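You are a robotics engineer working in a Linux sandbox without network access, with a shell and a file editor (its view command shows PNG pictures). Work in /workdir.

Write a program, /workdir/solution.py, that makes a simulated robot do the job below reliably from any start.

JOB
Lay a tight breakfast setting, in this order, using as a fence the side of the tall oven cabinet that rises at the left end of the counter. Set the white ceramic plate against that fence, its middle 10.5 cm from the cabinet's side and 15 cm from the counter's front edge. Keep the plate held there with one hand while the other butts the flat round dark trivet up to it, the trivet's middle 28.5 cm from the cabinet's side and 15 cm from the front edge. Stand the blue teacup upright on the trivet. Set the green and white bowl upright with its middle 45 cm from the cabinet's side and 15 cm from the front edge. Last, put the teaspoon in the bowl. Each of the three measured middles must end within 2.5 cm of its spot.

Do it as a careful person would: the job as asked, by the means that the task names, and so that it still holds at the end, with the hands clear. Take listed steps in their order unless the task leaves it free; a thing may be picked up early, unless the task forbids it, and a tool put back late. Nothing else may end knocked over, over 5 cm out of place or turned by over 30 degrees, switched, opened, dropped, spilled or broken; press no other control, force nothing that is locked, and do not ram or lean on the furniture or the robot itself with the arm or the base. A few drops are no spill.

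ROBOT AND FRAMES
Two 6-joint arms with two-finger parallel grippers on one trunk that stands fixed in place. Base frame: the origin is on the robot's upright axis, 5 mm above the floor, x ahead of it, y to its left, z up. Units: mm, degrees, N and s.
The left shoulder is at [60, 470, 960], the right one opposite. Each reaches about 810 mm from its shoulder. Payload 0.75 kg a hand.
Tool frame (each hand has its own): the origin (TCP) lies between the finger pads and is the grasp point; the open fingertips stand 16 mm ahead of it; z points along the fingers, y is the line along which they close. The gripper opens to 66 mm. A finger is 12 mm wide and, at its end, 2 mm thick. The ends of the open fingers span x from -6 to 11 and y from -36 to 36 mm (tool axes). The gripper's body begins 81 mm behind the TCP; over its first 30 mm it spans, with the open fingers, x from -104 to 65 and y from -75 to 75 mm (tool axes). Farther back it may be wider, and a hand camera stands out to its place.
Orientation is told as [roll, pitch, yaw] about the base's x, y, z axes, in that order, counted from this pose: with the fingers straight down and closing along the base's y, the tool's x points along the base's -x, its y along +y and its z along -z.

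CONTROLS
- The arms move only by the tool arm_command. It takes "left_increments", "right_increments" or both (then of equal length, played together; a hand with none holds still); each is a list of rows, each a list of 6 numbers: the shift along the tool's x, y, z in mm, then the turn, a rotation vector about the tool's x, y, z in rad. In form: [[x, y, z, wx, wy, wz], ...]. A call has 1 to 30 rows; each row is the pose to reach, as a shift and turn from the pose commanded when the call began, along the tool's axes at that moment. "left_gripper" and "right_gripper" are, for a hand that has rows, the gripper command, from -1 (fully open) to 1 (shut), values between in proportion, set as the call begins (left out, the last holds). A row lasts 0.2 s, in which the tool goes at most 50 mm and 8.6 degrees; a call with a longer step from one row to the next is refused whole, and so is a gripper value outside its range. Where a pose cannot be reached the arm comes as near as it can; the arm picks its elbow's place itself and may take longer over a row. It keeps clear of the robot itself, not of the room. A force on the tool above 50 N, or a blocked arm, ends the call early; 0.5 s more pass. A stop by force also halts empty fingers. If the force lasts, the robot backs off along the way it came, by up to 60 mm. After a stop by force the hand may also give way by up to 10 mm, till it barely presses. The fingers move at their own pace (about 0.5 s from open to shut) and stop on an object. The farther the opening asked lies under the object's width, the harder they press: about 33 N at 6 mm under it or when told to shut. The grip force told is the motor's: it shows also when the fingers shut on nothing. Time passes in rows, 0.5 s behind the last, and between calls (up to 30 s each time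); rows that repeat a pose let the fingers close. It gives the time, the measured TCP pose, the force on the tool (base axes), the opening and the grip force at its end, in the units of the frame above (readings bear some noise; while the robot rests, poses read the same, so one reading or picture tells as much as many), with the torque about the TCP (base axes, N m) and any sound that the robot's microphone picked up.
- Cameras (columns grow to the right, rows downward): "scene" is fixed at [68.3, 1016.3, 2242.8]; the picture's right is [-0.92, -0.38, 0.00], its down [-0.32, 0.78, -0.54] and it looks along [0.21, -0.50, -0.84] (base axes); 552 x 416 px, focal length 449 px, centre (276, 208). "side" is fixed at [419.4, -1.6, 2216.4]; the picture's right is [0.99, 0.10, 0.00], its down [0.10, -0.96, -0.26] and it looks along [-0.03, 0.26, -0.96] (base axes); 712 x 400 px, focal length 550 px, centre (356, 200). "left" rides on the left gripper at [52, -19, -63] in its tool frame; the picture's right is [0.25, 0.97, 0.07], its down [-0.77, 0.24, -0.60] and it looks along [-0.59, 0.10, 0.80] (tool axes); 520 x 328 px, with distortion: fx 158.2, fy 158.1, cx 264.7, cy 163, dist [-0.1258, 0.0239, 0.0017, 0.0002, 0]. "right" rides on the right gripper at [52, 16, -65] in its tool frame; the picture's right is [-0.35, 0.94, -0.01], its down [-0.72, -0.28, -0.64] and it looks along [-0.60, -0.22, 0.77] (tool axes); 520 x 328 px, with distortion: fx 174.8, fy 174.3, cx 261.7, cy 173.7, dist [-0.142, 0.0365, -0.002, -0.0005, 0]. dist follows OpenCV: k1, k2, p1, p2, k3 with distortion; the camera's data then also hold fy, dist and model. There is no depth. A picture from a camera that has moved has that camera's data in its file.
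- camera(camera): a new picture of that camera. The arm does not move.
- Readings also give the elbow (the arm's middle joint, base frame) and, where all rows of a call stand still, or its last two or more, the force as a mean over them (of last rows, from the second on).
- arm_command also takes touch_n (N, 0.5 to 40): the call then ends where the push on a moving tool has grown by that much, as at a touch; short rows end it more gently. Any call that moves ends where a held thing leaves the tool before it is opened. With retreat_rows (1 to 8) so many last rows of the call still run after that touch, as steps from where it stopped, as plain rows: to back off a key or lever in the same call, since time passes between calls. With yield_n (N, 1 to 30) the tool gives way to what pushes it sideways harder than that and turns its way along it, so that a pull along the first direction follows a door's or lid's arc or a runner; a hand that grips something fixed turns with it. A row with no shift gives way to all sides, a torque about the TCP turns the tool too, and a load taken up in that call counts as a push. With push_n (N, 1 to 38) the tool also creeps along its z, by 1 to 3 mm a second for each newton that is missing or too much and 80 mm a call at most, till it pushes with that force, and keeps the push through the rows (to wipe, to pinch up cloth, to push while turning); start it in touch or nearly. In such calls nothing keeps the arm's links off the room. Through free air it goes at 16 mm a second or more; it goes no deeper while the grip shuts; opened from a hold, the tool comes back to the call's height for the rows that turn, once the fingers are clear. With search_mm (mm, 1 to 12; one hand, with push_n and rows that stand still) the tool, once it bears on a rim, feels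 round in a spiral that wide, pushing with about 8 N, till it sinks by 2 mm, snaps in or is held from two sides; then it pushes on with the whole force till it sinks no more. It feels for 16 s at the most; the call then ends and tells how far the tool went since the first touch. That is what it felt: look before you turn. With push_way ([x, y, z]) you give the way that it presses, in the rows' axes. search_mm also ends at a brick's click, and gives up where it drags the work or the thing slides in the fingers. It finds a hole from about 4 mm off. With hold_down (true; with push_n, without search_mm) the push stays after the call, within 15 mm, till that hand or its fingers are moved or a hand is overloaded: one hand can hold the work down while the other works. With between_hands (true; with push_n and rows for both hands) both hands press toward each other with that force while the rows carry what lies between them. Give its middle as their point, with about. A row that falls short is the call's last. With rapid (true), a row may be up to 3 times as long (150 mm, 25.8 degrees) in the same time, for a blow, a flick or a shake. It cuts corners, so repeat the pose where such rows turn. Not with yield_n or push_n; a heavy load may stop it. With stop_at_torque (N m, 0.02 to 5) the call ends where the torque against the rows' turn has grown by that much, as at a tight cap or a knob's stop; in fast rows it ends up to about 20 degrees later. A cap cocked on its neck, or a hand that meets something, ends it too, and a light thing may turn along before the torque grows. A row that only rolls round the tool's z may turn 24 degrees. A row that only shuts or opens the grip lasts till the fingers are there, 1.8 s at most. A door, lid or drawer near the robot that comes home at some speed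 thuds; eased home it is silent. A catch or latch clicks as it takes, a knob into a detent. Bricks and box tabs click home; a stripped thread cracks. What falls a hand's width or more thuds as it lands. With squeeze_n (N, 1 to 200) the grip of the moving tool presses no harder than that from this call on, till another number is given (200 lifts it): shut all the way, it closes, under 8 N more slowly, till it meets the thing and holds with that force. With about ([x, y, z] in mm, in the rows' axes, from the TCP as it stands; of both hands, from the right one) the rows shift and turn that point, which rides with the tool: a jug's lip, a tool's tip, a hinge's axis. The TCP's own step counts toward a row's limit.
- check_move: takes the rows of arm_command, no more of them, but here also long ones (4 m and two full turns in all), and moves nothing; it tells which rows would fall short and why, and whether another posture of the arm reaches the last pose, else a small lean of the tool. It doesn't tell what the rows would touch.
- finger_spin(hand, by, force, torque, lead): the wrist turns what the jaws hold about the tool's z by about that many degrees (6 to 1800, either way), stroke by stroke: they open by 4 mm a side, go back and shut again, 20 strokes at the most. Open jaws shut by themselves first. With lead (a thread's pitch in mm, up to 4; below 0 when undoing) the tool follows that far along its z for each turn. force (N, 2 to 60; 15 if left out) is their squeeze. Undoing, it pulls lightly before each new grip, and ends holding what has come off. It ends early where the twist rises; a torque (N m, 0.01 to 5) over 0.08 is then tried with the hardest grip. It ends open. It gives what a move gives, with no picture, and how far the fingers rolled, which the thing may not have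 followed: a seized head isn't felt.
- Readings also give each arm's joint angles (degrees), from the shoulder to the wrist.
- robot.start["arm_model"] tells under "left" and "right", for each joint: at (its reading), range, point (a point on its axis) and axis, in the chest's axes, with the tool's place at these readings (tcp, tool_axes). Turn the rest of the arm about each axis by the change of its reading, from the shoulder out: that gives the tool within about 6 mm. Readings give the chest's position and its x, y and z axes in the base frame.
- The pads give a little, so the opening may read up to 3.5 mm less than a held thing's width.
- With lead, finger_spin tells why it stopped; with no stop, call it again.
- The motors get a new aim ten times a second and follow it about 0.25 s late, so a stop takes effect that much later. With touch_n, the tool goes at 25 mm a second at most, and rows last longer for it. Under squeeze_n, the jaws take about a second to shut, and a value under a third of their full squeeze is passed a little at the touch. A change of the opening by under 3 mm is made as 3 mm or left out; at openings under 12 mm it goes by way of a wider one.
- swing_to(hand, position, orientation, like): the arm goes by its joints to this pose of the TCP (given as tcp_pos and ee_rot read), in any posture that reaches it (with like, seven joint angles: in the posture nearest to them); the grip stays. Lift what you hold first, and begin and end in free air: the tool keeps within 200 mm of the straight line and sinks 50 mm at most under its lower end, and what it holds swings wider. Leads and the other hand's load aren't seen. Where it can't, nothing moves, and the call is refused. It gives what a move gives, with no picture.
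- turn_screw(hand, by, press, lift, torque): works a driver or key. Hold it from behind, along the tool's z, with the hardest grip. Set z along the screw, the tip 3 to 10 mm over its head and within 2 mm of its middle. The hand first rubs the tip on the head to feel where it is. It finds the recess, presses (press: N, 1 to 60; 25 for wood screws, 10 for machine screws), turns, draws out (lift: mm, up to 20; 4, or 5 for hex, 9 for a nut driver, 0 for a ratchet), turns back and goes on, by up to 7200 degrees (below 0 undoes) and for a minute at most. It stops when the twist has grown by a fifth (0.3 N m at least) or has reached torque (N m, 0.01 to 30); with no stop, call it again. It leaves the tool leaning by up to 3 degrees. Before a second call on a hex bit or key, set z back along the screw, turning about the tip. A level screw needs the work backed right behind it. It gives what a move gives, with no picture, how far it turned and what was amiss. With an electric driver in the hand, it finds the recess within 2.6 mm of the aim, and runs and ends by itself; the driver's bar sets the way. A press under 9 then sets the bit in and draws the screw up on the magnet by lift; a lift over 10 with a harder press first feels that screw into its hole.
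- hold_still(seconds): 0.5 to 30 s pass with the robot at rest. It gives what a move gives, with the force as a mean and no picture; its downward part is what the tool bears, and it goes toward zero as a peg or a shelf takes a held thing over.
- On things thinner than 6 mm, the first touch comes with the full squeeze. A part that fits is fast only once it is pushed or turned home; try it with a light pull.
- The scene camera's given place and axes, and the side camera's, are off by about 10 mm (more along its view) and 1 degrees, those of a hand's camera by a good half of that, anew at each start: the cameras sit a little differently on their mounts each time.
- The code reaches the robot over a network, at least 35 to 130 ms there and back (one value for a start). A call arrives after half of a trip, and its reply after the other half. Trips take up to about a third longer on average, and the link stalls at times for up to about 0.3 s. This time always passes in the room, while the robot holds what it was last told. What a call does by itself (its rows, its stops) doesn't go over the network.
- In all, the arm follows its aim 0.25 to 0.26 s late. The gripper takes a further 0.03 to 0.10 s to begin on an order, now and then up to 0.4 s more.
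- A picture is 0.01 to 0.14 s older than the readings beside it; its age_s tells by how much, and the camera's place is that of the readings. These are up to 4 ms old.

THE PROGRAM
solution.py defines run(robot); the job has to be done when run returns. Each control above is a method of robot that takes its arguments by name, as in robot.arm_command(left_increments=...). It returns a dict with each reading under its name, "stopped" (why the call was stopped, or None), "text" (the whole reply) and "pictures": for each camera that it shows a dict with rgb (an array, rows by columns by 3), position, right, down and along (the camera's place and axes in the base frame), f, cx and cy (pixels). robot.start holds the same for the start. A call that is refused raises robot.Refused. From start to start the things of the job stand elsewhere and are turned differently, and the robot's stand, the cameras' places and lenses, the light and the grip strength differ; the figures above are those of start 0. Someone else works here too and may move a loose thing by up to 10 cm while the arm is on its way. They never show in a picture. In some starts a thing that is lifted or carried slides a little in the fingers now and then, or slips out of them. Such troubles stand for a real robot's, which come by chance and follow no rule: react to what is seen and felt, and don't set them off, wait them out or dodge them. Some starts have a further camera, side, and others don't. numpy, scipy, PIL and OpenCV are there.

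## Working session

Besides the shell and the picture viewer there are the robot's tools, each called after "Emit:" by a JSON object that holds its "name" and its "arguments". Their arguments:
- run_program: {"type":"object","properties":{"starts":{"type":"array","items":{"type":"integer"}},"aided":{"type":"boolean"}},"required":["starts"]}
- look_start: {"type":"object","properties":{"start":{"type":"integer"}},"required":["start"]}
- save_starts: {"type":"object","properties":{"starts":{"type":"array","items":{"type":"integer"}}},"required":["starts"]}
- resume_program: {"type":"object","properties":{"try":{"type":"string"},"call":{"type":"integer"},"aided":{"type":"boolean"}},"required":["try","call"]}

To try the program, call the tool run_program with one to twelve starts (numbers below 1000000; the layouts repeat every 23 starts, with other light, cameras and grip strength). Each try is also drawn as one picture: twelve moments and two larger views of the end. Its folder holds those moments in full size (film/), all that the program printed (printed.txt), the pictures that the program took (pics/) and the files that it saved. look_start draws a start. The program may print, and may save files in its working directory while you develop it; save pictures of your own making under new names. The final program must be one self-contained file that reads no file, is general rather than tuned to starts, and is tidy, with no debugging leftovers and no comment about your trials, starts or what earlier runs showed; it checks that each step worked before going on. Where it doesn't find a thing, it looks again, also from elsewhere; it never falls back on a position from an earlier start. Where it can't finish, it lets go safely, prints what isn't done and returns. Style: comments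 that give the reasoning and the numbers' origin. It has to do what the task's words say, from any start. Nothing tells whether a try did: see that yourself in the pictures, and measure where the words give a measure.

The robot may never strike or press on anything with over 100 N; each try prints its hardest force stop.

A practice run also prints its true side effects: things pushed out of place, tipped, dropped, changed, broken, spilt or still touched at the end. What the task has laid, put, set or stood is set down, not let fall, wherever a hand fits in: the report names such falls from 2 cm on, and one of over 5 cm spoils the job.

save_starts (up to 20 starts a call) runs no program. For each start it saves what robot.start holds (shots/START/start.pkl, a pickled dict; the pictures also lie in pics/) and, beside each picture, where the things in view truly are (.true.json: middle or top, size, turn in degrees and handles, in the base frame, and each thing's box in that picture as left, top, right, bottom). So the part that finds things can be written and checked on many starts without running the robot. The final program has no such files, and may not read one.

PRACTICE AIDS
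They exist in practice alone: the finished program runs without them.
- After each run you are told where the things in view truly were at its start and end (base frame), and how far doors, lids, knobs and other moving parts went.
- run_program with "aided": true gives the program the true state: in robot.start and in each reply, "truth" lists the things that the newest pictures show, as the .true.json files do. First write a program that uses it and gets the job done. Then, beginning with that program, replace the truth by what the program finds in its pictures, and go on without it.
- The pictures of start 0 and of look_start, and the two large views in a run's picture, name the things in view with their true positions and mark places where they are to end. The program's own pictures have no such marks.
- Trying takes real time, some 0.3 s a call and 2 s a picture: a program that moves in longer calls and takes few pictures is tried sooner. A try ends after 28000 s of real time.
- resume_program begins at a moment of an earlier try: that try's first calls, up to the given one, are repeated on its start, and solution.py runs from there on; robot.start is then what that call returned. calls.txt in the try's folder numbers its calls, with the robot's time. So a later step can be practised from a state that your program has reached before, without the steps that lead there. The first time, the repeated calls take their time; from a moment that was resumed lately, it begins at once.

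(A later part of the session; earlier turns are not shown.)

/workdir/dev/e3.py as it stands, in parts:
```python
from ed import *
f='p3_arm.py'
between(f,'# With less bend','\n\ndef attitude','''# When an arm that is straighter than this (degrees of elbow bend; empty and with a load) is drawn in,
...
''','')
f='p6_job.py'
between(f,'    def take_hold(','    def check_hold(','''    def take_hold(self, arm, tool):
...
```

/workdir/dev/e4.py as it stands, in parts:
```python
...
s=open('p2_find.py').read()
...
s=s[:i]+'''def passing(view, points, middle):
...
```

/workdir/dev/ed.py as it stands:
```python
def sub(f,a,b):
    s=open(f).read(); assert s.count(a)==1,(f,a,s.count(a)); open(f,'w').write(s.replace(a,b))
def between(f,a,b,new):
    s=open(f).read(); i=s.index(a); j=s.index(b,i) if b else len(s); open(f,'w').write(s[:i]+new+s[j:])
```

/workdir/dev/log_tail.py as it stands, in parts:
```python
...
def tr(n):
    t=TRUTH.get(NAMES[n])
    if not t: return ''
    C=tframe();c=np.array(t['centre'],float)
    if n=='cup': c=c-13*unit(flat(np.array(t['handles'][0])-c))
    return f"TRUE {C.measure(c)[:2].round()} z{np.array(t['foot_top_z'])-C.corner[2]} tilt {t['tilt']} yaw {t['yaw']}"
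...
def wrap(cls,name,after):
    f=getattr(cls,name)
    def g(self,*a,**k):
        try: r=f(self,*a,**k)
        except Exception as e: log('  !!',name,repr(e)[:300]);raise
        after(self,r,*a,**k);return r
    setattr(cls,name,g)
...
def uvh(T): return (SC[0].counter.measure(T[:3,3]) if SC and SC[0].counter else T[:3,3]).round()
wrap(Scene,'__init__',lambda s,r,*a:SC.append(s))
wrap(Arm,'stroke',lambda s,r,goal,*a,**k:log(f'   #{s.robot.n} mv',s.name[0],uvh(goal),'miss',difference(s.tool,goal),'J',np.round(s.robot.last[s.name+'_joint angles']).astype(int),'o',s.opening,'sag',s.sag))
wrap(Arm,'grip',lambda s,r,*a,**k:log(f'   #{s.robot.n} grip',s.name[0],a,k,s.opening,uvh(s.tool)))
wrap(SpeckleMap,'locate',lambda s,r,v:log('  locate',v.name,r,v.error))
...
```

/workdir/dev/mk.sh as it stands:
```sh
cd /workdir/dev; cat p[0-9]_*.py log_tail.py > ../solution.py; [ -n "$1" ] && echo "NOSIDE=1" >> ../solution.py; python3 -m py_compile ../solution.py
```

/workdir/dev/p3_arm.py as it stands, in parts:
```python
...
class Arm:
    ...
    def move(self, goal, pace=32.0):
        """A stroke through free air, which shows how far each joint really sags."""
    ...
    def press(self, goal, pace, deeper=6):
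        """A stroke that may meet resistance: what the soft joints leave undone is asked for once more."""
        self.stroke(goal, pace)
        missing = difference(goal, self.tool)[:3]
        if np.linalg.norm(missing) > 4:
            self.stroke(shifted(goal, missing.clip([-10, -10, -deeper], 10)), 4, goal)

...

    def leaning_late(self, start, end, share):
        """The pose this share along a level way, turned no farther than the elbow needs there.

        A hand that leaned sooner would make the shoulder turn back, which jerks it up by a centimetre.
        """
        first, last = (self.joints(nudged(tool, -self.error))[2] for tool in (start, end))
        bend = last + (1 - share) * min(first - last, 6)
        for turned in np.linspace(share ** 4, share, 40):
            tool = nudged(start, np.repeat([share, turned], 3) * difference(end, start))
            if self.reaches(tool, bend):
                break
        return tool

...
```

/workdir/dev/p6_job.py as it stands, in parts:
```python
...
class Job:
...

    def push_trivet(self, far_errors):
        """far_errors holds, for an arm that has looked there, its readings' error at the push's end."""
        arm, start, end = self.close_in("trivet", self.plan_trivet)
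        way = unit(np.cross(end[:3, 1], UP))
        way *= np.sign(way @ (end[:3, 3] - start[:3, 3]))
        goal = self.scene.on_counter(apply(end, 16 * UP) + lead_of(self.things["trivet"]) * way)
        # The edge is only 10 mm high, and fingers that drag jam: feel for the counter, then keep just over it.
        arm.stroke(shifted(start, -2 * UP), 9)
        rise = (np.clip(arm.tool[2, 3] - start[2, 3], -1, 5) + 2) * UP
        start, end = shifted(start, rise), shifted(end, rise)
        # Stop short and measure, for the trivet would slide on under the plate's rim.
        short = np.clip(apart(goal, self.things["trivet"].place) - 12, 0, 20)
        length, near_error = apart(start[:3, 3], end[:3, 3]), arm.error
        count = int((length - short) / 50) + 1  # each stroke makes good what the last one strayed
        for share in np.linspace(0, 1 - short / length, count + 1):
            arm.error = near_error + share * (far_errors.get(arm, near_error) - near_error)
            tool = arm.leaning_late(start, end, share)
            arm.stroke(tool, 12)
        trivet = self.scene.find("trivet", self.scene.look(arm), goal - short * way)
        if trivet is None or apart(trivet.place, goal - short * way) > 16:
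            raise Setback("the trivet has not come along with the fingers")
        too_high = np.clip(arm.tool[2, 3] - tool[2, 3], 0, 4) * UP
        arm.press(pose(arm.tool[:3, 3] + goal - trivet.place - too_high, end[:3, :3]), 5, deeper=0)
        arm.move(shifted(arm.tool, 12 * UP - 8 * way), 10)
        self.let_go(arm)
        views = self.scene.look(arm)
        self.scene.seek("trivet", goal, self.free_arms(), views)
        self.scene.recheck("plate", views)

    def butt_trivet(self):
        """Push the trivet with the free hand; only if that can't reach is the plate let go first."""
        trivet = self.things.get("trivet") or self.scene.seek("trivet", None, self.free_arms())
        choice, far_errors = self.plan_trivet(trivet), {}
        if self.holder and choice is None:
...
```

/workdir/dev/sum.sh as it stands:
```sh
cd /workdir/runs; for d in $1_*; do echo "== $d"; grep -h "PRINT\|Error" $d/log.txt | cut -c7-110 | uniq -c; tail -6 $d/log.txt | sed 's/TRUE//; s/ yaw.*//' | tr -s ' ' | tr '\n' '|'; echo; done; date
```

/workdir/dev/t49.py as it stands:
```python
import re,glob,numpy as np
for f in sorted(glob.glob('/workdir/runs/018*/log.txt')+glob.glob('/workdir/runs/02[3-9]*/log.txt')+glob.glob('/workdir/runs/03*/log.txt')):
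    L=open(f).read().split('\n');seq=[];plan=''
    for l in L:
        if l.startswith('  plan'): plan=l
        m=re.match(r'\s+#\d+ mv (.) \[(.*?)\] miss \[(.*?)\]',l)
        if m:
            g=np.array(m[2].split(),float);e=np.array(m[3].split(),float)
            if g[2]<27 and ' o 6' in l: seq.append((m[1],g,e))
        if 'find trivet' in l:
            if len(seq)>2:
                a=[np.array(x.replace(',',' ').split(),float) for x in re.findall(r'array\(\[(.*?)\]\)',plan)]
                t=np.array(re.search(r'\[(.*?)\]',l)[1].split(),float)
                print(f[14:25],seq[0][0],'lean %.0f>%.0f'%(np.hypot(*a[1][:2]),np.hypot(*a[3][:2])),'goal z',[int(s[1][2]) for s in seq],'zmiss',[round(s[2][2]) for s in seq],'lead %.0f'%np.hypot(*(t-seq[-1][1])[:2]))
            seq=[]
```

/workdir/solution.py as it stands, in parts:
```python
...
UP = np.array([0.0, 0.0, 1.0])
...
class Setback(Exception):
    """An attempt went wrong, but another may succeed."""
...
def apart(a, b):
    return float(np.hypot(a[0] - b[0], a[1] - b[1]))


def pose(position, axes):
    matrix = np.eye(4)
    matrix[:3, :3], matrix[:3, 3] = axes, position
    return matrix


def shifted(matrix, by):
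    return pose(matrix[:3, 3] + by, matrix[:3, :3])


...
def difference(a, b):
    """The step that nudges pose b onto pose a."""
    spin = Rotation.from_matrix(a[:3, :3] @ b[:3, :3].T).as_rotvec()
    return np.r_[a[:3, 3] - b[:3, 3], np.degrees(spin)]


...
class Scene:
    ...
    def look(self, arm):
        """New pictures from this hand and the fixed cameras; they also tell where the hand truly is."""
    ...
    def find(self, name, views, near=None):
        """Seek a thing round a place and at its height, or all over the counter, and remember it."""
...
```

```bash
cd /workdir/dev && sh sum.sh 026; python3 t49.py | grep "^026" | cut -c1-170
```

```text
== 026_start13
      1 Setback: the trivet has not come along with the fingers.
      1 The setting is laid.
61.617558341|plate [ 94. 153.] z[ 0. 20.] tilt 0|trivet [267. 150.] z[-1. 11.] tilt 0|cup [262. 152.] z[10. 72.] tilt 0|bowl [452. 150.] z[ 0. 72.] tilt 0|spoon [425. 144.] z[ 2. 96.] tilt 33|
== 026_start21
      1 noside
      1 Setback: the trivet has not come along with the fingers.
      1 The setting is laid.
47.746528265|plate [ 95. 158.] z[ 0. 20.] tilt 0|trivet [280. 155.] z[-2. 10.] tilt 0|cup [277. 158.] z[10. 72.] tilt 0|bowl [443. 150.] z[ 0. 68.] tilt 0|spoon [453. 174.] z[ 2. 92.] tilt 33|
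== 026_start30
      1 noside
      1 Setback: the trivet has not come along with the fingers.
      1 The setting is laid.
69.045306798|plate [ 95. 152.] z[-1. 19.] tilt 0|trivet [274. 152.] z[-2. 10.] tilt 0|cup [279. 152.] z[10. 72.] tilt 0|bowl [452. 152.] z[ 0. 68.] tilt 0|spoon [427. 142.] z[ 0. 94.] tilt 35|
== 026_start32
      1 noside
      1 Setback: the trivet has not come along with the fingers.
      5 Setback: the fingers have missed the cup.
      1 Setback: the cup is no longer seen where it was.
      3 Setback: the fingers have missed the cup.
      6 Setback: the cup is no longer seen where it was.
      1 Setback: the fingers have missed the cup.
      1 Not done: putting the cup in its place; putting the bowl in its place; putting the spoon in its place.
101.017361459|plate [ 95. 149.] z[ 0. 20.] tilt 0|trivet [267. 149.] z[-2. 10.] tilt 0|cup [279. 142.] z[-35. 112.] tilt 58|bowl [702. 93.] z[ 0. 71.] tilt 0|spoon [593. 279.] z[ 0. 15.] tilt 0|
== 026_start7
      1 Setback: the trivet has not come along with the fingers.
      1 The setting is laid.
68.675200911|plate [104. 149.] z[-1. 19.] tilt 0|trivet [287. 152.] z[-2. 10.] tilt 0|cup [292. 154.] z[10. 72.] tilt 0|bowl [442. 152.] z[ 0. 68.] tilt 0|spoon [422. 133.] z[ 1. 93.] tilt 34|
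== 026_start9
      1 noside
     13 Setback: the cup is no longer seen where it was.
      2 Setback: the fingers have missed the cup.
      1 Not done: putting the cup in its place; putting the bowl in its place; putting the spoon in its place.
84.49158855|plate [ 96. 154.] z[ 0. 20.] tilt 0|trivet [274. 152.] z[-2. 10.] tilt 0|cup [288. 143.] z[-35. 112.] tilt 58|bowl [702. 93.] z[ 0. 71.] tilt 0|spoon [593. 279.] z[ 0. 15.] tilt 0|
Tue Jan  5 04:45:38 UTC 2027
026_start13 r lean 15>45 goal z [15, 19, 19, 19, 19, 18, 18] zmiss [2, 1, 0, 0, 1, 9, 9] lead 47
026_start13 r lean 35>45 goal z [15, 19, 19] zmiss [3, 0, 7] lead 66
026_start13 r lean 45>45 goal z [14, 19, 19] zmiss [3, -1, 2] lead 75
026_start21 r lean 0>35 goal z [14, 19, 19, 19, 19, 19, 19] zmiss [3, -1, 1, 1, 2, 7, 11] lead 62
026_start21 r lean 30>40 goal z [15, 20, 20] zmiss [3, -1, 5] lead 75
026_start30 r lean 0>51 goal z [14, 19, 19, 18, 18, 18, 18] zmiss [3, -2, 0, 2, 3, 7, 8] lead 61
026_start30 r lean 40>50 goal z [14, 20, 19] zmiss [4, 2, 3] lead 72
026_start30 r lean 50>55 goal z [13, 18, 17] zmiss [3, -2, 1] lead 77
026_start32 r lean 10>41 goal z [15, 20, 20, 20, 20, 19, 19] zmiss [3, 4, 7, 7, 7, 7, 6] lead 53
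026_start32 r lean 40>50 goal z [14, 20, 19] zmiss [4, -2, 4] lead 80
026_start7/ r lean 0>50 goal z [14, 18, 18, 18, 18, 18, 17] zmiss [2, -1, -1, 1, 2, 6, 8] lead 64
026_start7/ r lean 40>50 goal z [14, 19, 19] zmiss [3, -2, 2] lead 77
026_start9/ r lean 10>45 goal z [15, 18, 18, 18, 18, 18, 17] zmiss [2, -2, 1, -1, 2, 1, 4] lead 71
026_start9/ r lean 40>40 goal z [14, 19, 19] zmiss [3, -2, 5] lead 65
026_start9/ r lean 35>45 goal z [15, 19, 18] zmiss [2, 2, 4] lead 72
```

```bash
cd /workdir/runs && for s in 9 32; do echo == $s; grep -m1 -B16 -A16 "HELD" 026_start$s/log.txt | cut -c1-175; done
```

```text
== 9
  plan 26 right (array([414., 249.,  56.]), array([ 36., -48.,   0.,  43.])) (array([260., 121.,  65.]), array([ 55., -24.,   0.,  73.]))
   #170 grip r (32,) {} 32.0 [444. 179. 105.]
   #171 mv r [434. 216.  78.] miss [-2.  -1.2 -2.6  0.   0.6  0.2] J [ 41  36   0  68 -10  16   8] o 32.0 sag [0.2 0.2 0.4]
   #172 mv r [434. 216.  78.] miss [-0.7  1.7 -0.5  0.1  0.5  0. ] J [ 41  36   0  67 -11  17  10] o 32.0 sag [ 0.2  0.3 -0.1]
  locate right 121 [-10.6   9.5  -0.2  -2.4  -1.9   1.2]
  find cup OK 0.52 r42.0 [447. 264.   0.] -90 TRUE [451. 268.] z[ 0. 62.] tilt 0 yaw -97.0
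   #176 mv r [425. 231.  66.] miss [-1.8 -0.1 -1.5  0.   0.5  0.2] J [41 41  0 61 -9 18  7] o 32.0 sag [0.2 0.2 0.2]
   #177 mv r [415. 248.  56.] miss [-1.4  0.5  0.1  0.   0.5  0.1] J [41 46  0 53 -8 21  6] o 32.0 sag [ 0.2  0.3 -0.1]
   #178 grip r (0,) {'squeeze': 32} 7.7 [414. 247.  56.]
   #179 mv r [425. 234.  56.] miss [-1.8  1.6  2.7  0.3  0.2  0.4] J [41 42  0 61 -9 17  7] o 3.5 sag [ 0.2  0.3 -0.1]
   #180 mv r [427. 231.  98.] miss [-1.2 -0.2 -9.9 -0.4  1.3 -0.2] J [ 41  38   0  63 -11  16  10] o 3.5 sag [ 0.2  0.3 -0.1]
   #181 mv r [427. 231.  98.] miss [ 0.8 -0.3 -4.4  0.1  0.9 -0.5] J [ 41  38   0  62 -12  16  11] o 3.5 sag [ 0.2  0.1 -0.3]
   #182 mv r [427. 231.  98.] miss [-1.1  0.8 -2.5  0.3  0.8 -0.1] J [ 41  38   0  62 -11  16  10] o 3.5 sag [ 0.2 -0.2 -0.1]
   #183 mv r [269. 113.  98.] miss [-1.5 -0.4  4.7  0.1  0.2 -0. ] J [ 52  41   0  62  73  13 -83] o 3.5 sag [ 0.2 -0.3 -0.1]
   #184 mv r [269. 113.  98.] miss [-0.1  0.2  0.6  0.1  0.3  0.2] J [ 52  42   0  62  74  14 -84] o 3.5 sag [ 0.1  0.1 -0.1]
  locate right 99 [-13.    7.2  -5.3  -2.3  -1.9   1.4]
  find trivet OK 0.58 r72.0 [278. 151.   0.]  TRUE [274. 152.] z[-2. 10.] tilt 0 yaw -83.0 HELD TRUE [276. 155.] z[ 11. 133.] tilt 31 yaw -57.0
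   #188 mv r [260. 121.  81.] miss [-2.2  1.1  0.5 -0.   0.4  0.2] J [ 52  50   0  42  26  31 -34] o 3.5 sag [0.2 0.  0. ]
   #189 mv r [260. 121.  71.] miss [-1.7 -0.  -1.9 -0.2  0.5  0.4] J [ 52  50   0  44  28  29 -36] o 3.4 sag [0.1 0.  0.1]
   #190 mv r [260. 121.  62.] miss [-2.   1.5  6.4  0.   0.1  0.2] J [ 52  50   0  44  28  28 -36] o 3.5 sag [ 0.1 -0.   0.1]
   #191 mv r [261. 123.  56.] miss [-4.3  3.9 11.2  0.5 -0.4  0.7] J [ 52  50   0  44  30  28 -38] o 3.6 sag [ 0.1 -0.   0.1]
   #192 grip r (32,) {} 31.7 [260. 121.  59.]
   #193 mv r [282. 108.  92.] miss [-1.2  1.2 -3.2 -0.3  0.4 -0. ] J [ 51  42   0  54  31  27 -40] o 31.7 sag [ 0.2  0.3 -0.1]
   #194 mv r [334.  77. 124.] miss [-2.5 -1.2 -2.6 -0.3  0.2  0.2] J [ 50  27   0  74  39  25 -49] o 31.7 sag [0.1 0.1 0.1]
   #195 grip r (66.0,) {} 65.7 [335.  75. 122.]
  locate right 265 [-9.9  5.2 -5.6 -2.5 -2.   1.1]
  find cup NO 0.19 r40.0 [295. 134.   9.]  TRUE [288. 143.] z[-35. 112.] tilt 58 yaw -56.0
  plan 8 left (array([238., 108., 165.]), array([-12., -16.,   0., -38.])) (array([238., 108., 165.]), array([-12., -16.,   0., -38.]))
   #199 mv r [337.  78. 165.] miss [ 1.3 -0.1  2.3  0.1  0.2  0.1] J [ 49  26   0  67  31  32 -39] o 65.7 sag [ 0.   0.3 -0.4]
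   #200 mv r [ 622. -210.  231.] miss [-1.4  1.2 -1.1  0.6 -0.   0.4] J [ 58 -19   0  92   3 106   4] o 65.7 sag [ 0.2  0.2 -0. ]
   #201 mv l [238. 108. 165.] miss [ 0.4  4.5  2.3  1.  -0.2  0. ] J [37 12  0 72  2 75 -1] o 65.7 sag [ 0.3 -0.8 -0.1]
  locate left 268 [-0.3 -0.7 -1.   2.6  0.7 -0.8]
  find cup OK 0.43 r40.0 [298. 133.   9.] 85 TRUE [288. 143.] z[-35. 112.] tilt 58 yaw -56.0
== 32
   #141 grip r (32,) {} 32.0 [450. 179. 105.]
   #142 mv r [439. 221.  78.] miss [ 0.1 -1.7  1.3  0.1 -0.1  0. ] J [ 41  37   0  66 -10  18   8] o 32.0 sag [-0.1  0.2 -0.1]
  locate right 158 [-8.3  9.2 -1.4 -2.4 -2.5  1. ]
  find cup OK 0.47 r42.0 [451. 267.   0.] -90 TRUE [451. 268.] z[ 0. 62.] tilt 0 yaw -97.0
   #146 mv r [429. 234.  66.] miss [ 1.5  1.8  1.1  0.   0.3 -0.1] J [41 42  0 58 -8 20  6] o 32.0 sag [-0.   0.4 -0.3]
   #147 mv r [419. 251.  56.] miss [-0.4  0.2  1.  -0.1  0.   0.2] J [40 47  0 52 -6 22  4] o 32.0 sag [-0.   0.   0.5]
   #148 grip r (0,) {'squeeze': 32} 8.1 [419. 251.  57.]
   #149 mv r [431. 234.  56.] miss [-0.6 -0.9  1.3 -0.3 -0.   0.2] J [40 42  0 61 -8 18  6] o 8.1 sag [-0.   0.   0.5]
   #150 mv r [432. 232.  98.] miss [-1.3 -0.7 -7.7 -0.5  0.9 -0. ] J [40 39  0 62 -8 18  7] o 8.1 sag [-0.   0.   0.5]
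   #151 mv r [432. 232.  98.] miss [-0.7 -0.5 -3.4 -0.4  0.5 -0.2] J [41 38  0 61 -9 18  8] o 8.1 sag [-0.  -0.1  0.2]
   #152 mv r [432. 232.  98.] miss [ 0.5 -0.8 -1.9 -0.1  0.6 -0.1] J [40 38  0 61 -8 19  7] o 7.8 sag [-0.  -0.2  0.2]
   #153 mv r [262. 108.  98.] miss [ 1.1  0.5  2.9 -0.3 -0.1 -0.1] J [ 53  43   0  60  79  12 -88] o 7.8 sag [ 0.  -0.3  0.3]
   #154 mv r [262. 108.  98.] miss [-1.1 -0.9 -7.1 -0.7  0.5  0.1] J [ 53  43   0  62  83  12 -92] o 7.8 sag [ 0.  -0.3  0.9]
   #155 mv r [262. 108.  98.] miss [-0.7 -0.6 -5.8 -0.6  0.4  0.1] J [ 53  43   0  62  84  12 -93] o 7.8 sag [ 0.  -0.4  0.5]
   #156 mv r [262. 108.  98.] miss [-0.1  0.   0.  -0.   0.3 -0.1] J [ 53  43   0  61  83  12 -92] o 7.8 sag [ 0.  -0.5  0.3]
  locate right 0 [-8.3  9.2 -1.4 -2.4 -2.5  1. ]
  find trivet NO 0.13 r72.0 [168. 156.   0.]  TRUE [267. 149.] z[-2. 10.] tilt 0 yaw -110.0 HELD TRUE [274. 138.] z[ 14. 118.] tilt 19 yaw -73.0
   #160 mv r [251. 117.  81.] miss [ 0.2 -0.8  3.4  0.  -0.1 -0.2] J [ 53  51   0  40  24  31 -31] o 7.8 sag [ 0.  -0.5  0.3]
   #161 mv r [251. 117.  71.] miss [-0.4 -0.6  2.1 -0.1  0.   0.1] J [ 53  51   0  42  26  29 -33] o 7.8 sag [ 0.  -0.3  0.4]
   #162 mv r [251. 117.  62.] miss [ 0.3  0.8 10.8  0.5 -1.2  0.4] J [ 53  51   0  42  27  28 -35] o 7.8 sag [ 0.  -0.1  0.3]
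   #163 mv r [251. 116.  56.] miss [-0.3  1.3 16.4  0.7 -1.8  0.3] J [ 54  50   0  44  28  26 -36] o 7.8 sag [ 0.  -0.1  0.3]
   #164 grip r (32,) {} 31.7 [251. 115.  68.]
   #165 mv r [274. 102. 101.] miss [-0.5 -2.4 -5.6 -0.6  0.6  0. ] J [ 53  42   0  55  31  26 -39] o 31.7 sag [-0.   0.   0.5]
   #166 mv r [329.  71. 130.] miss [-0.9  0.  -3.3 -0.5 -0.   0.3] J [ 51  27   0  74  39  24 -48] o 31.7 sag [ 0.1  0.1 -0. ]
   #167 grip r (66.0,) {} 65.8 [329.  71. 127.]
  locate right 177 [-9.4  5.6 -6.8 -2.1 -2.7  1. ]
  find cup NO 0.21 r40.0 [289. 133.   9.]  TRUE [279. 142.] z[-35. 112.] tilt 58 yaw -64.0
  plan 5 left (array([250., 126., 165.]), array([ -6.,  -8.,   0., -37.])) (array([250., 126., 165.]), array([ -6.,  -8.,   0., -37.]))
   #171 mv r [333.  69. 165.] miss [ 0.2 -0.1  2.5  0.2 -0.3  0.2] J [ 51  26   0  68  30  30 -39] o 65.8 sag [ 0.1  0.  -0.1]
   #172 mv r [ 626. -211.  233.] miss [-0.3  1.4 -1.1  0.2  0.   0.2] J [ 57 -18   0  91   4 107   4] o 65.8 sag [ 0.1  0.1 -0. ]
   #173 mv l [250. 126. 165.] miss [ 0.3  1.8 -0.3 -0.3  0.2 -0.2] J [38 24  0 53 -1 90  0] o 65.5 sag [ 0.1  0.4 -0.1]
  locate left 216 [-0.2  3.4  0.4  1.6  0.8 -0.9]
  find cup OK 0.33 r44.0 [302. 126.   9.] 60 TRUE [279. 142.] z[-35. 112.] tilt 58 yaw -64.0
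```

View /workdir/runs/026_start9/film.png

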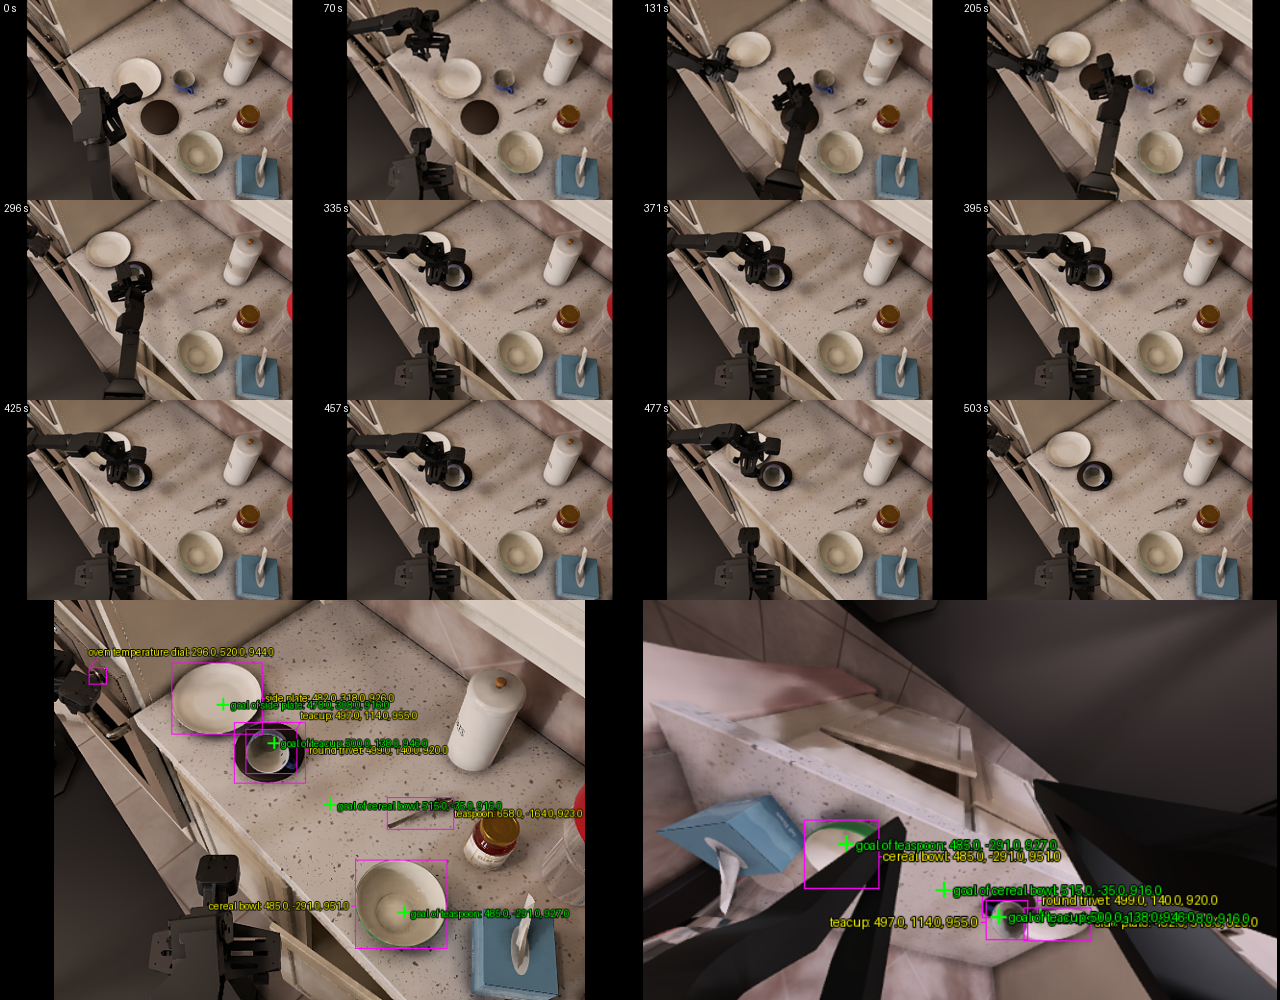

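```bash
cd /workdir/dev && python3 - <<'EOF'
from ed import *
between('p3_arm.py','''    def leaning_late(''','''        first, last =''','''    def leaning_late(self, start, end, share):
        """The pose this share along a level way, turned no farther than the elbow needs there."""
''')
between('p6_job.py',"        # The edge is only 10 mm high","        arm.move(shifted(arm.tool, 12 * UP - 8 * way), 10)",'''        # Stop short and measure, for the trivet would slide on under the plate's rim.
        short = np.clip(apart(goal, self.things["trivet"].place) - 12, 0, 20)
        length, near_error = apart(start[:3, 3], end[:3, 3]), arm.error
        count = int((length - short) / 50) + 1  # each stroke makes good what the last one strayed
        tool, rise = start, self.skim(arm, start)
        for stroke in range(1, count + 1):
            share = stroke / count * (1 - short / length)
            before, tool = tool, arm.leaning_late(start, end, share)
            if stroke == count:
                tool = pose(tool[:3, 3], end[:3, :3])
            if tool[:3, 2] @ way > 0.35 and np.linalg.norm(difference(tool, before)[3:]) > 3:
                # Fingers that lean this far would climb the edge if they turned while touching it.
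                anew = pose(before[:3, 3] - 10 * way, tool[:3, :3])
                arm.stroke(shifted(before, 12 * UP - 10 * way), 9)
                arm.move(shifted(anew, 18 * UP), 9)
                rise = self.skim(arm, anew)
            arm.error = near_error + share * (far_errors.get(arm, near_error) - near_error)
            arm.stroke(shifted(tool, rise), 12)
        trivet = self.scene.find("trivet", self.scene.look(arm), goal - short * way)
        if trivet is None or apart(trivet.place, goal - short * way) > 16:
            raise Setback("the trivet has not come along with the fingers")
        arm.press(shifted(arm.tool, goal - trivet.place), 5, deeper=0)
''')
sub('p6_job.py','''    def push_trivet(self''','''    def skim(self, arm, tool):
        """Feel for the counter, then keep just over it; gives how far that is above the pose.

        The trivet's edge is only 10 mm high, and fingers that drag jam.
        """
        arm.stroke(shifted(tool, -2 * UP), 9)
        rise = (np.clip(arm.tool[2, 3] - tool[2, 3], -1, 5) + 1) * UP
        arm.stroke(shifted(tool, rise), 12)
        return rise

    def push_trivet(self''')
sub('log_tail.py',"wrap(Arm,'stroke',","""def watch(a):
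    n=JOB[0].engaged.get(a) if JOB else None
    if n: a.lastn=n;a.left=3
    a.left=getattr(a,'left',0)-1
    if a.left>=0 and a.lastn in globals().get('WATCH',()): a.robot.r.camera(camera=a.name);return ' W '+a.lastn+tr(a.lastn)[4:]
    return ''
wrap(Arm,'stroke',""")
sub('log_tail.py',"'sag',s.sag))","'sag',s.sag,watch(s)))")
sub('log_tail.py',"s.opening,uvh(s.tool)))","s.opening,uvh(s.tool),watch(s)))")
EOF
sh mk.sh 1; echo "WATCH=('cup','trivet')" >> ../solution.py
```

```text
(no output)
```

Emit:
{"name": "run_program", "arguments": {"starts": [9,32,21,13], "aided": true}}

```text
start 9: the program ran to its end; ended at 843 s after 714 calls; force stops 0; side effects: none; picture: runs/027_start9/film.png
truly, at the start (base frame, mm): side plate middle [499.0, 114.0, 926.0], turned -84.0 degrees; back counter top [603.0, 85.0, 916.0], turned -84.0 degrees; round trivet middle [469.0, -78.0, 920.0], turned -84.0 degrees; teacup middle [631.0, -36.0, 947.0], turned -97.0 degrees; cereal bowl middle [485.0, -291.0, 951.0], turned 24.0 degrees; teaspoon middle [658.0, -164.0, 923.0], turned -14.0 degrees; oven temperature dial middle [296.0, 520.0, 944.0], turned to 0.0 degrees (shut 0.0, open 280.0); microwave door middle [287.0, 881.0, 1309.0], turned to 0.0 degrees (shut 0.0, open 95.0)
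truly, at the end (base frame, mm): side plate middle [482.0, 319.0, 926.0], turned -88.0 degrees; back counter top [603.0, 85.0, 916.0], turned -84.0 degrees; round trivet middle [502.0, 136.0, 920.0], turned -77.0 degrees; teacup middle [507.0, 128.0, 957.0], turned -96.0 degrees; cereal bowl middle [519.0, -45.0, 951.0], turned 39.0 degrees; teaspoon middle [489.0, -45.0, 965.0], turned -17.0 degrees; oven temperature dial middle [296.0, 520.0, 944.0], turned to 0.0 degrees (shut 0.0, open 280.0)
truly, parts that move: oven temperature dial turns from 0 (shut) to 280 (open) degrees: 0 at the start, 0 to 0 on the way, 0 at the end; microwave door turns from 0 (shut) to 95 (open) degrees: 0 at the start, 0 to 0 on the way, 0 at the end; second back drawer slides from 0 (shut) to 380 (open) mm: 0 at the start, 0 to 0 on the way, 0 at the end; first back drawer slides from 0 (shut) to 380 (open) mm: 0 at the start, 0 to 0 on the way, 0 at the end
Setback: the trivet has not come along with the fingers.
Setback: the trivet has not come along with the fingers.
Setback: the trivet has not come along with the fingers.
Setback: the trivet has not come along with the fingers.
Setback: the trivet has not come along with the fingers.
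Setback: the trivet has not come along with the fingers.
Setback: the trivet has not come along with the fingers.
Setback: no hand can get at the trivet.
Setback: no hand can get at the trivet.
Setback: the cup is no longer seen where it was.
Setback: the fingers have missed the spoon.
The setting is laid.

start 32: the program ran to its end; ended at 765 s after 633 calls; force stops 0; side effects: teacup tipped; picture: runs/027_start32/film.png
truly, at the start (base frame, mm): side plate middle [499.0, 114.0, 926.0], turned -84.0 degrees; back counter top [603.0, 85.0, 916.0], turned -84.0 degrees; round trivet middle [469.0, -77.0, 920.0], turned -84.0 degrees; teacup middle [631.0, -36.0, 947.0], turned -97.0 degrees; cereal bowl middle [485.0, -291.0, 951.0], turned 24.0 degrees; teaspoon middle [658.0, -164.0, 923.0], turned -14.0 degrees; lid middle [700.0, -299.0, 1027.0], turned -38.0 degrees
truly, at the end (base frame, mm): side plate middle [478.0, 318.0, 926.0], turned -86.0 degrees; back counter top [603.0, 85.0, 916.0], turned -84.0 degrees; round trivet middle [495.0, 142.0, 920.0], turned -80.0 degrees; teacup middle [497.0, 124.0, 955.0], turned -60.0 degrees; cereal bowl middle [516.0, -37.0, 951.0], turned 38.0 degrees; teaspoon middle [489.0, -45.0, 964.0], turned 14.0 degrees; oven temperature dial middle [296.0, 520.0, 944.0], turned to 0.0 degrees (shut 0.0, open 280.0)
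truly, parts that move: oven temperature dial turns from 0 (shut) to 280 (open) degrees: 0 at the start, 0 to 0 on the way, 0 at the end; second back drawer slides from 0 (shut) to 380 (open) mm: 0 at the start, 0 to 0 on the way, 0 at the end; first back drawer slides from 0 (shut) to 380 (open) mm: 0 at the start, 0 to 0 on the way, 0 at the end; microwave timer dial turns from 0 (shut) to 300 (open) degrees: 0 at the start, 0 to 0 on the way, 0 at the end
Setback: the trivet has not come along with the fingers.
Setback: the fingers have missed the cup.
Setback: the cup is no longer seen where it was.
Setback: the cup is no longer seen where it was.
Setback: the cup is no longer seen where it was.
Setback: the fingers have missed the cup.
Setback: the fingers have missed the cup.
Setback: the fingers have missed the cup.
Setback: the fingers have missed the cup.
Setback: the fingers have missed the cup.
Setback: the fingers have missed the cup.
Setback: the fingers have missed the cup.
Setback: the fingers have missed the cup.
Setback: the fingers have missed the cup.
Setback: the fingers have missed the cup.
Not done: putting the cup in its place; putting the bowl in its place; putting the spoon in its place.

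start 21: the program ran to its end; ended at 373 s after 288 calls; force stops 0; side effects: none; picture: runs/027_start21/film.png
truly, at the start (base frame, mm): side plate middle [489.0, 98.0, 928.0], turned -90.0 degrees; back counter top [589.0, 58.0, 918.0], turned -90.0 degrees; round trivet middle [438.0, -89.0, 922.0], turned -90.0 degrees; teacup middle [658.0, -35.0, 949.0], turned 2.0 degrees; cereal bowl middle [408.0, -328.0, 952.0], turned 10.0 degrees; teaspoon middle [575.0, -223.0, 925.0], turned 81.0 degrees; microwave stop button middle [349.0, 617.0, 1244.0], slid to -0.0 (shut 0.0, open 2.0); microwave start button middle [349.0, 557.0, 1244.0], slid to -0.0 (shut 0.0, open 2.0); microwave timer dial middle [340.0, 587.0, 1319.0], turned to 0.0 degrees (shut 0.0, open 300.0); microwave door middle [365.0, 884.0, 1312.0], turned to 0.0 degrees (shut 0.0, open 95.0); tissue box middle [496.0, -501.0, 994.0], turned -33.0 degrees
truly, at the end (base frame, mm): side plate middle [496.0, 303.0, 928.0], turned -92.0 degrees; back counter top [589.0, 58.0, 918.0], turned -90.0 degrees; round trivet middle [489.0, 120.0, 922.0], turned -83.0 degrees; teacup middle [507.0, 133.0, 959.0], turned 32.0 degrees; cereal bowl middle [492.0, -46.0, 952.0], turned 16.0 degrees; teaspoon middle [517.0, -54.0, 965.0], turned 157.0 degrees; microwave start button middle [349.0, 557.0, 1244.0], slid to -0.0 (shut 0.0, open 2.0); oven temperature dial middle [334.0, 524.0, 946.0], turned to 0.0 degrees (shut 0.0, open 280.0); microwave timer dial middle [340.0, 587.0, 1319.0], turned to 0.0 degrees (shut 0.0, open 300.0); microwave stop button middle [349.0, 617.0, 1244.0], slid to -0.0 (shut 0.0, open 2.0); tissue box middle [496.0, -501.0, 994.0], turned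 -33.0 degrees
truly, parts that move: microwave stop button slides from 0 (shut) to 2 (open) mm: -0 at the start, -0 to -0 on the way, -0 at the end; microwave start button slides from 0 (shut) to 2 (open) mm: -0 at the start, -0 to -0 on the way, -0 at the end; microwave timer dial turns from 0 (shut) to 300 (open) degrees: 0 at the start, 0 to 0 on the way, 0 at the end; microwave door turns from 0 (shut) to 95 (open) degrees: 0 at the start, 0 to 0 on the way, 0 at the end; oven temperature dial turns from 0 (shut) to 280 (open) degrees: 0 at the start, 0 to 0 on the way, 0 at the end; second back drawer slides from 0 (shut) to 380 (open) mm: 0 at the start, 0 to 0 on the way, 0 at the end; first back drawer slides from 0 (shut) to 380 (open) mm: 31.1 at the start, 31.1 to 31.1 on the way, 31.1 at the end
The setting is laid.

start 13: the program ran to its end; ended at 476 s after 352 calls; force stops 0; side effects: none; picture: runs/027_start13/film.png
truly, at the start (base frame, mm): side plate middle [507.0, 111.0, 927.0], turned -84.0 degrees; back counter top [611.0, 81.0, 917.0], turned -84.0 degrees; round trivet middle [475.0, -80.0, 922.0], turned -84.0 degrees; teacup middle [657.0, -63.0, 948.0], turned 4.0 degrees; cereal bowl middle [467.0, -275.0, 953.0], turned 93.0 degrees; teaspoon middle [597.0, -189.0, 924.0], turned -79.0 degrees; oven temperature dial middle [310.0, 519.0, 945.0], turned to 0.0 degrees (shut 0.0, open 280.0); tissue box middle [579.0, -459.0, 976.0], turned -44.0 degrees
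truly, at the end (base frame, mm): side plate middle [490.0, 316.0, 927.0], turned -85.0 degrees; back counter top [611.0, 81.0, 917.0], turned -84.0 degrees; round trivet middle [507.0, 133.0, 922.0], turned -74.0 degrees; teacup middle [524.0, 155.0, 958.0], turned 26.0 degrees; cereal bowl middle [526.0, -43.0, 953.0], turned 96.0 degrees; teaspoon middle [532.0, -17.0, 966.0], turned -106.0 degrees; oven temperature dial middle [310.0, 519.0, 945.0], turned to 0.0 degrees (shut 0.0, open 280.0)
truly, parts that move: oven temperature dial turns from 0 (shut) to 280 (open) degrees: 0 at the start, 0 to 0 on the way, 0 at the end; second back drawer slides from 0 (shut) to 380 (open) mm: 0 at the start, 0 to 0 on the way, 0 at the end; first back drawer slides from 0 (shut) to 380 (open) mm: 0 at the start, 0 to 0 on the way, 0 at the end; microwave timer dial turns from 0 (shut) to 300 (open) degrees: 0 at the start, 0 to 0 on the way, 0 at the end
Setback: the bowl is no longer where it was.
The setting is laid.
```

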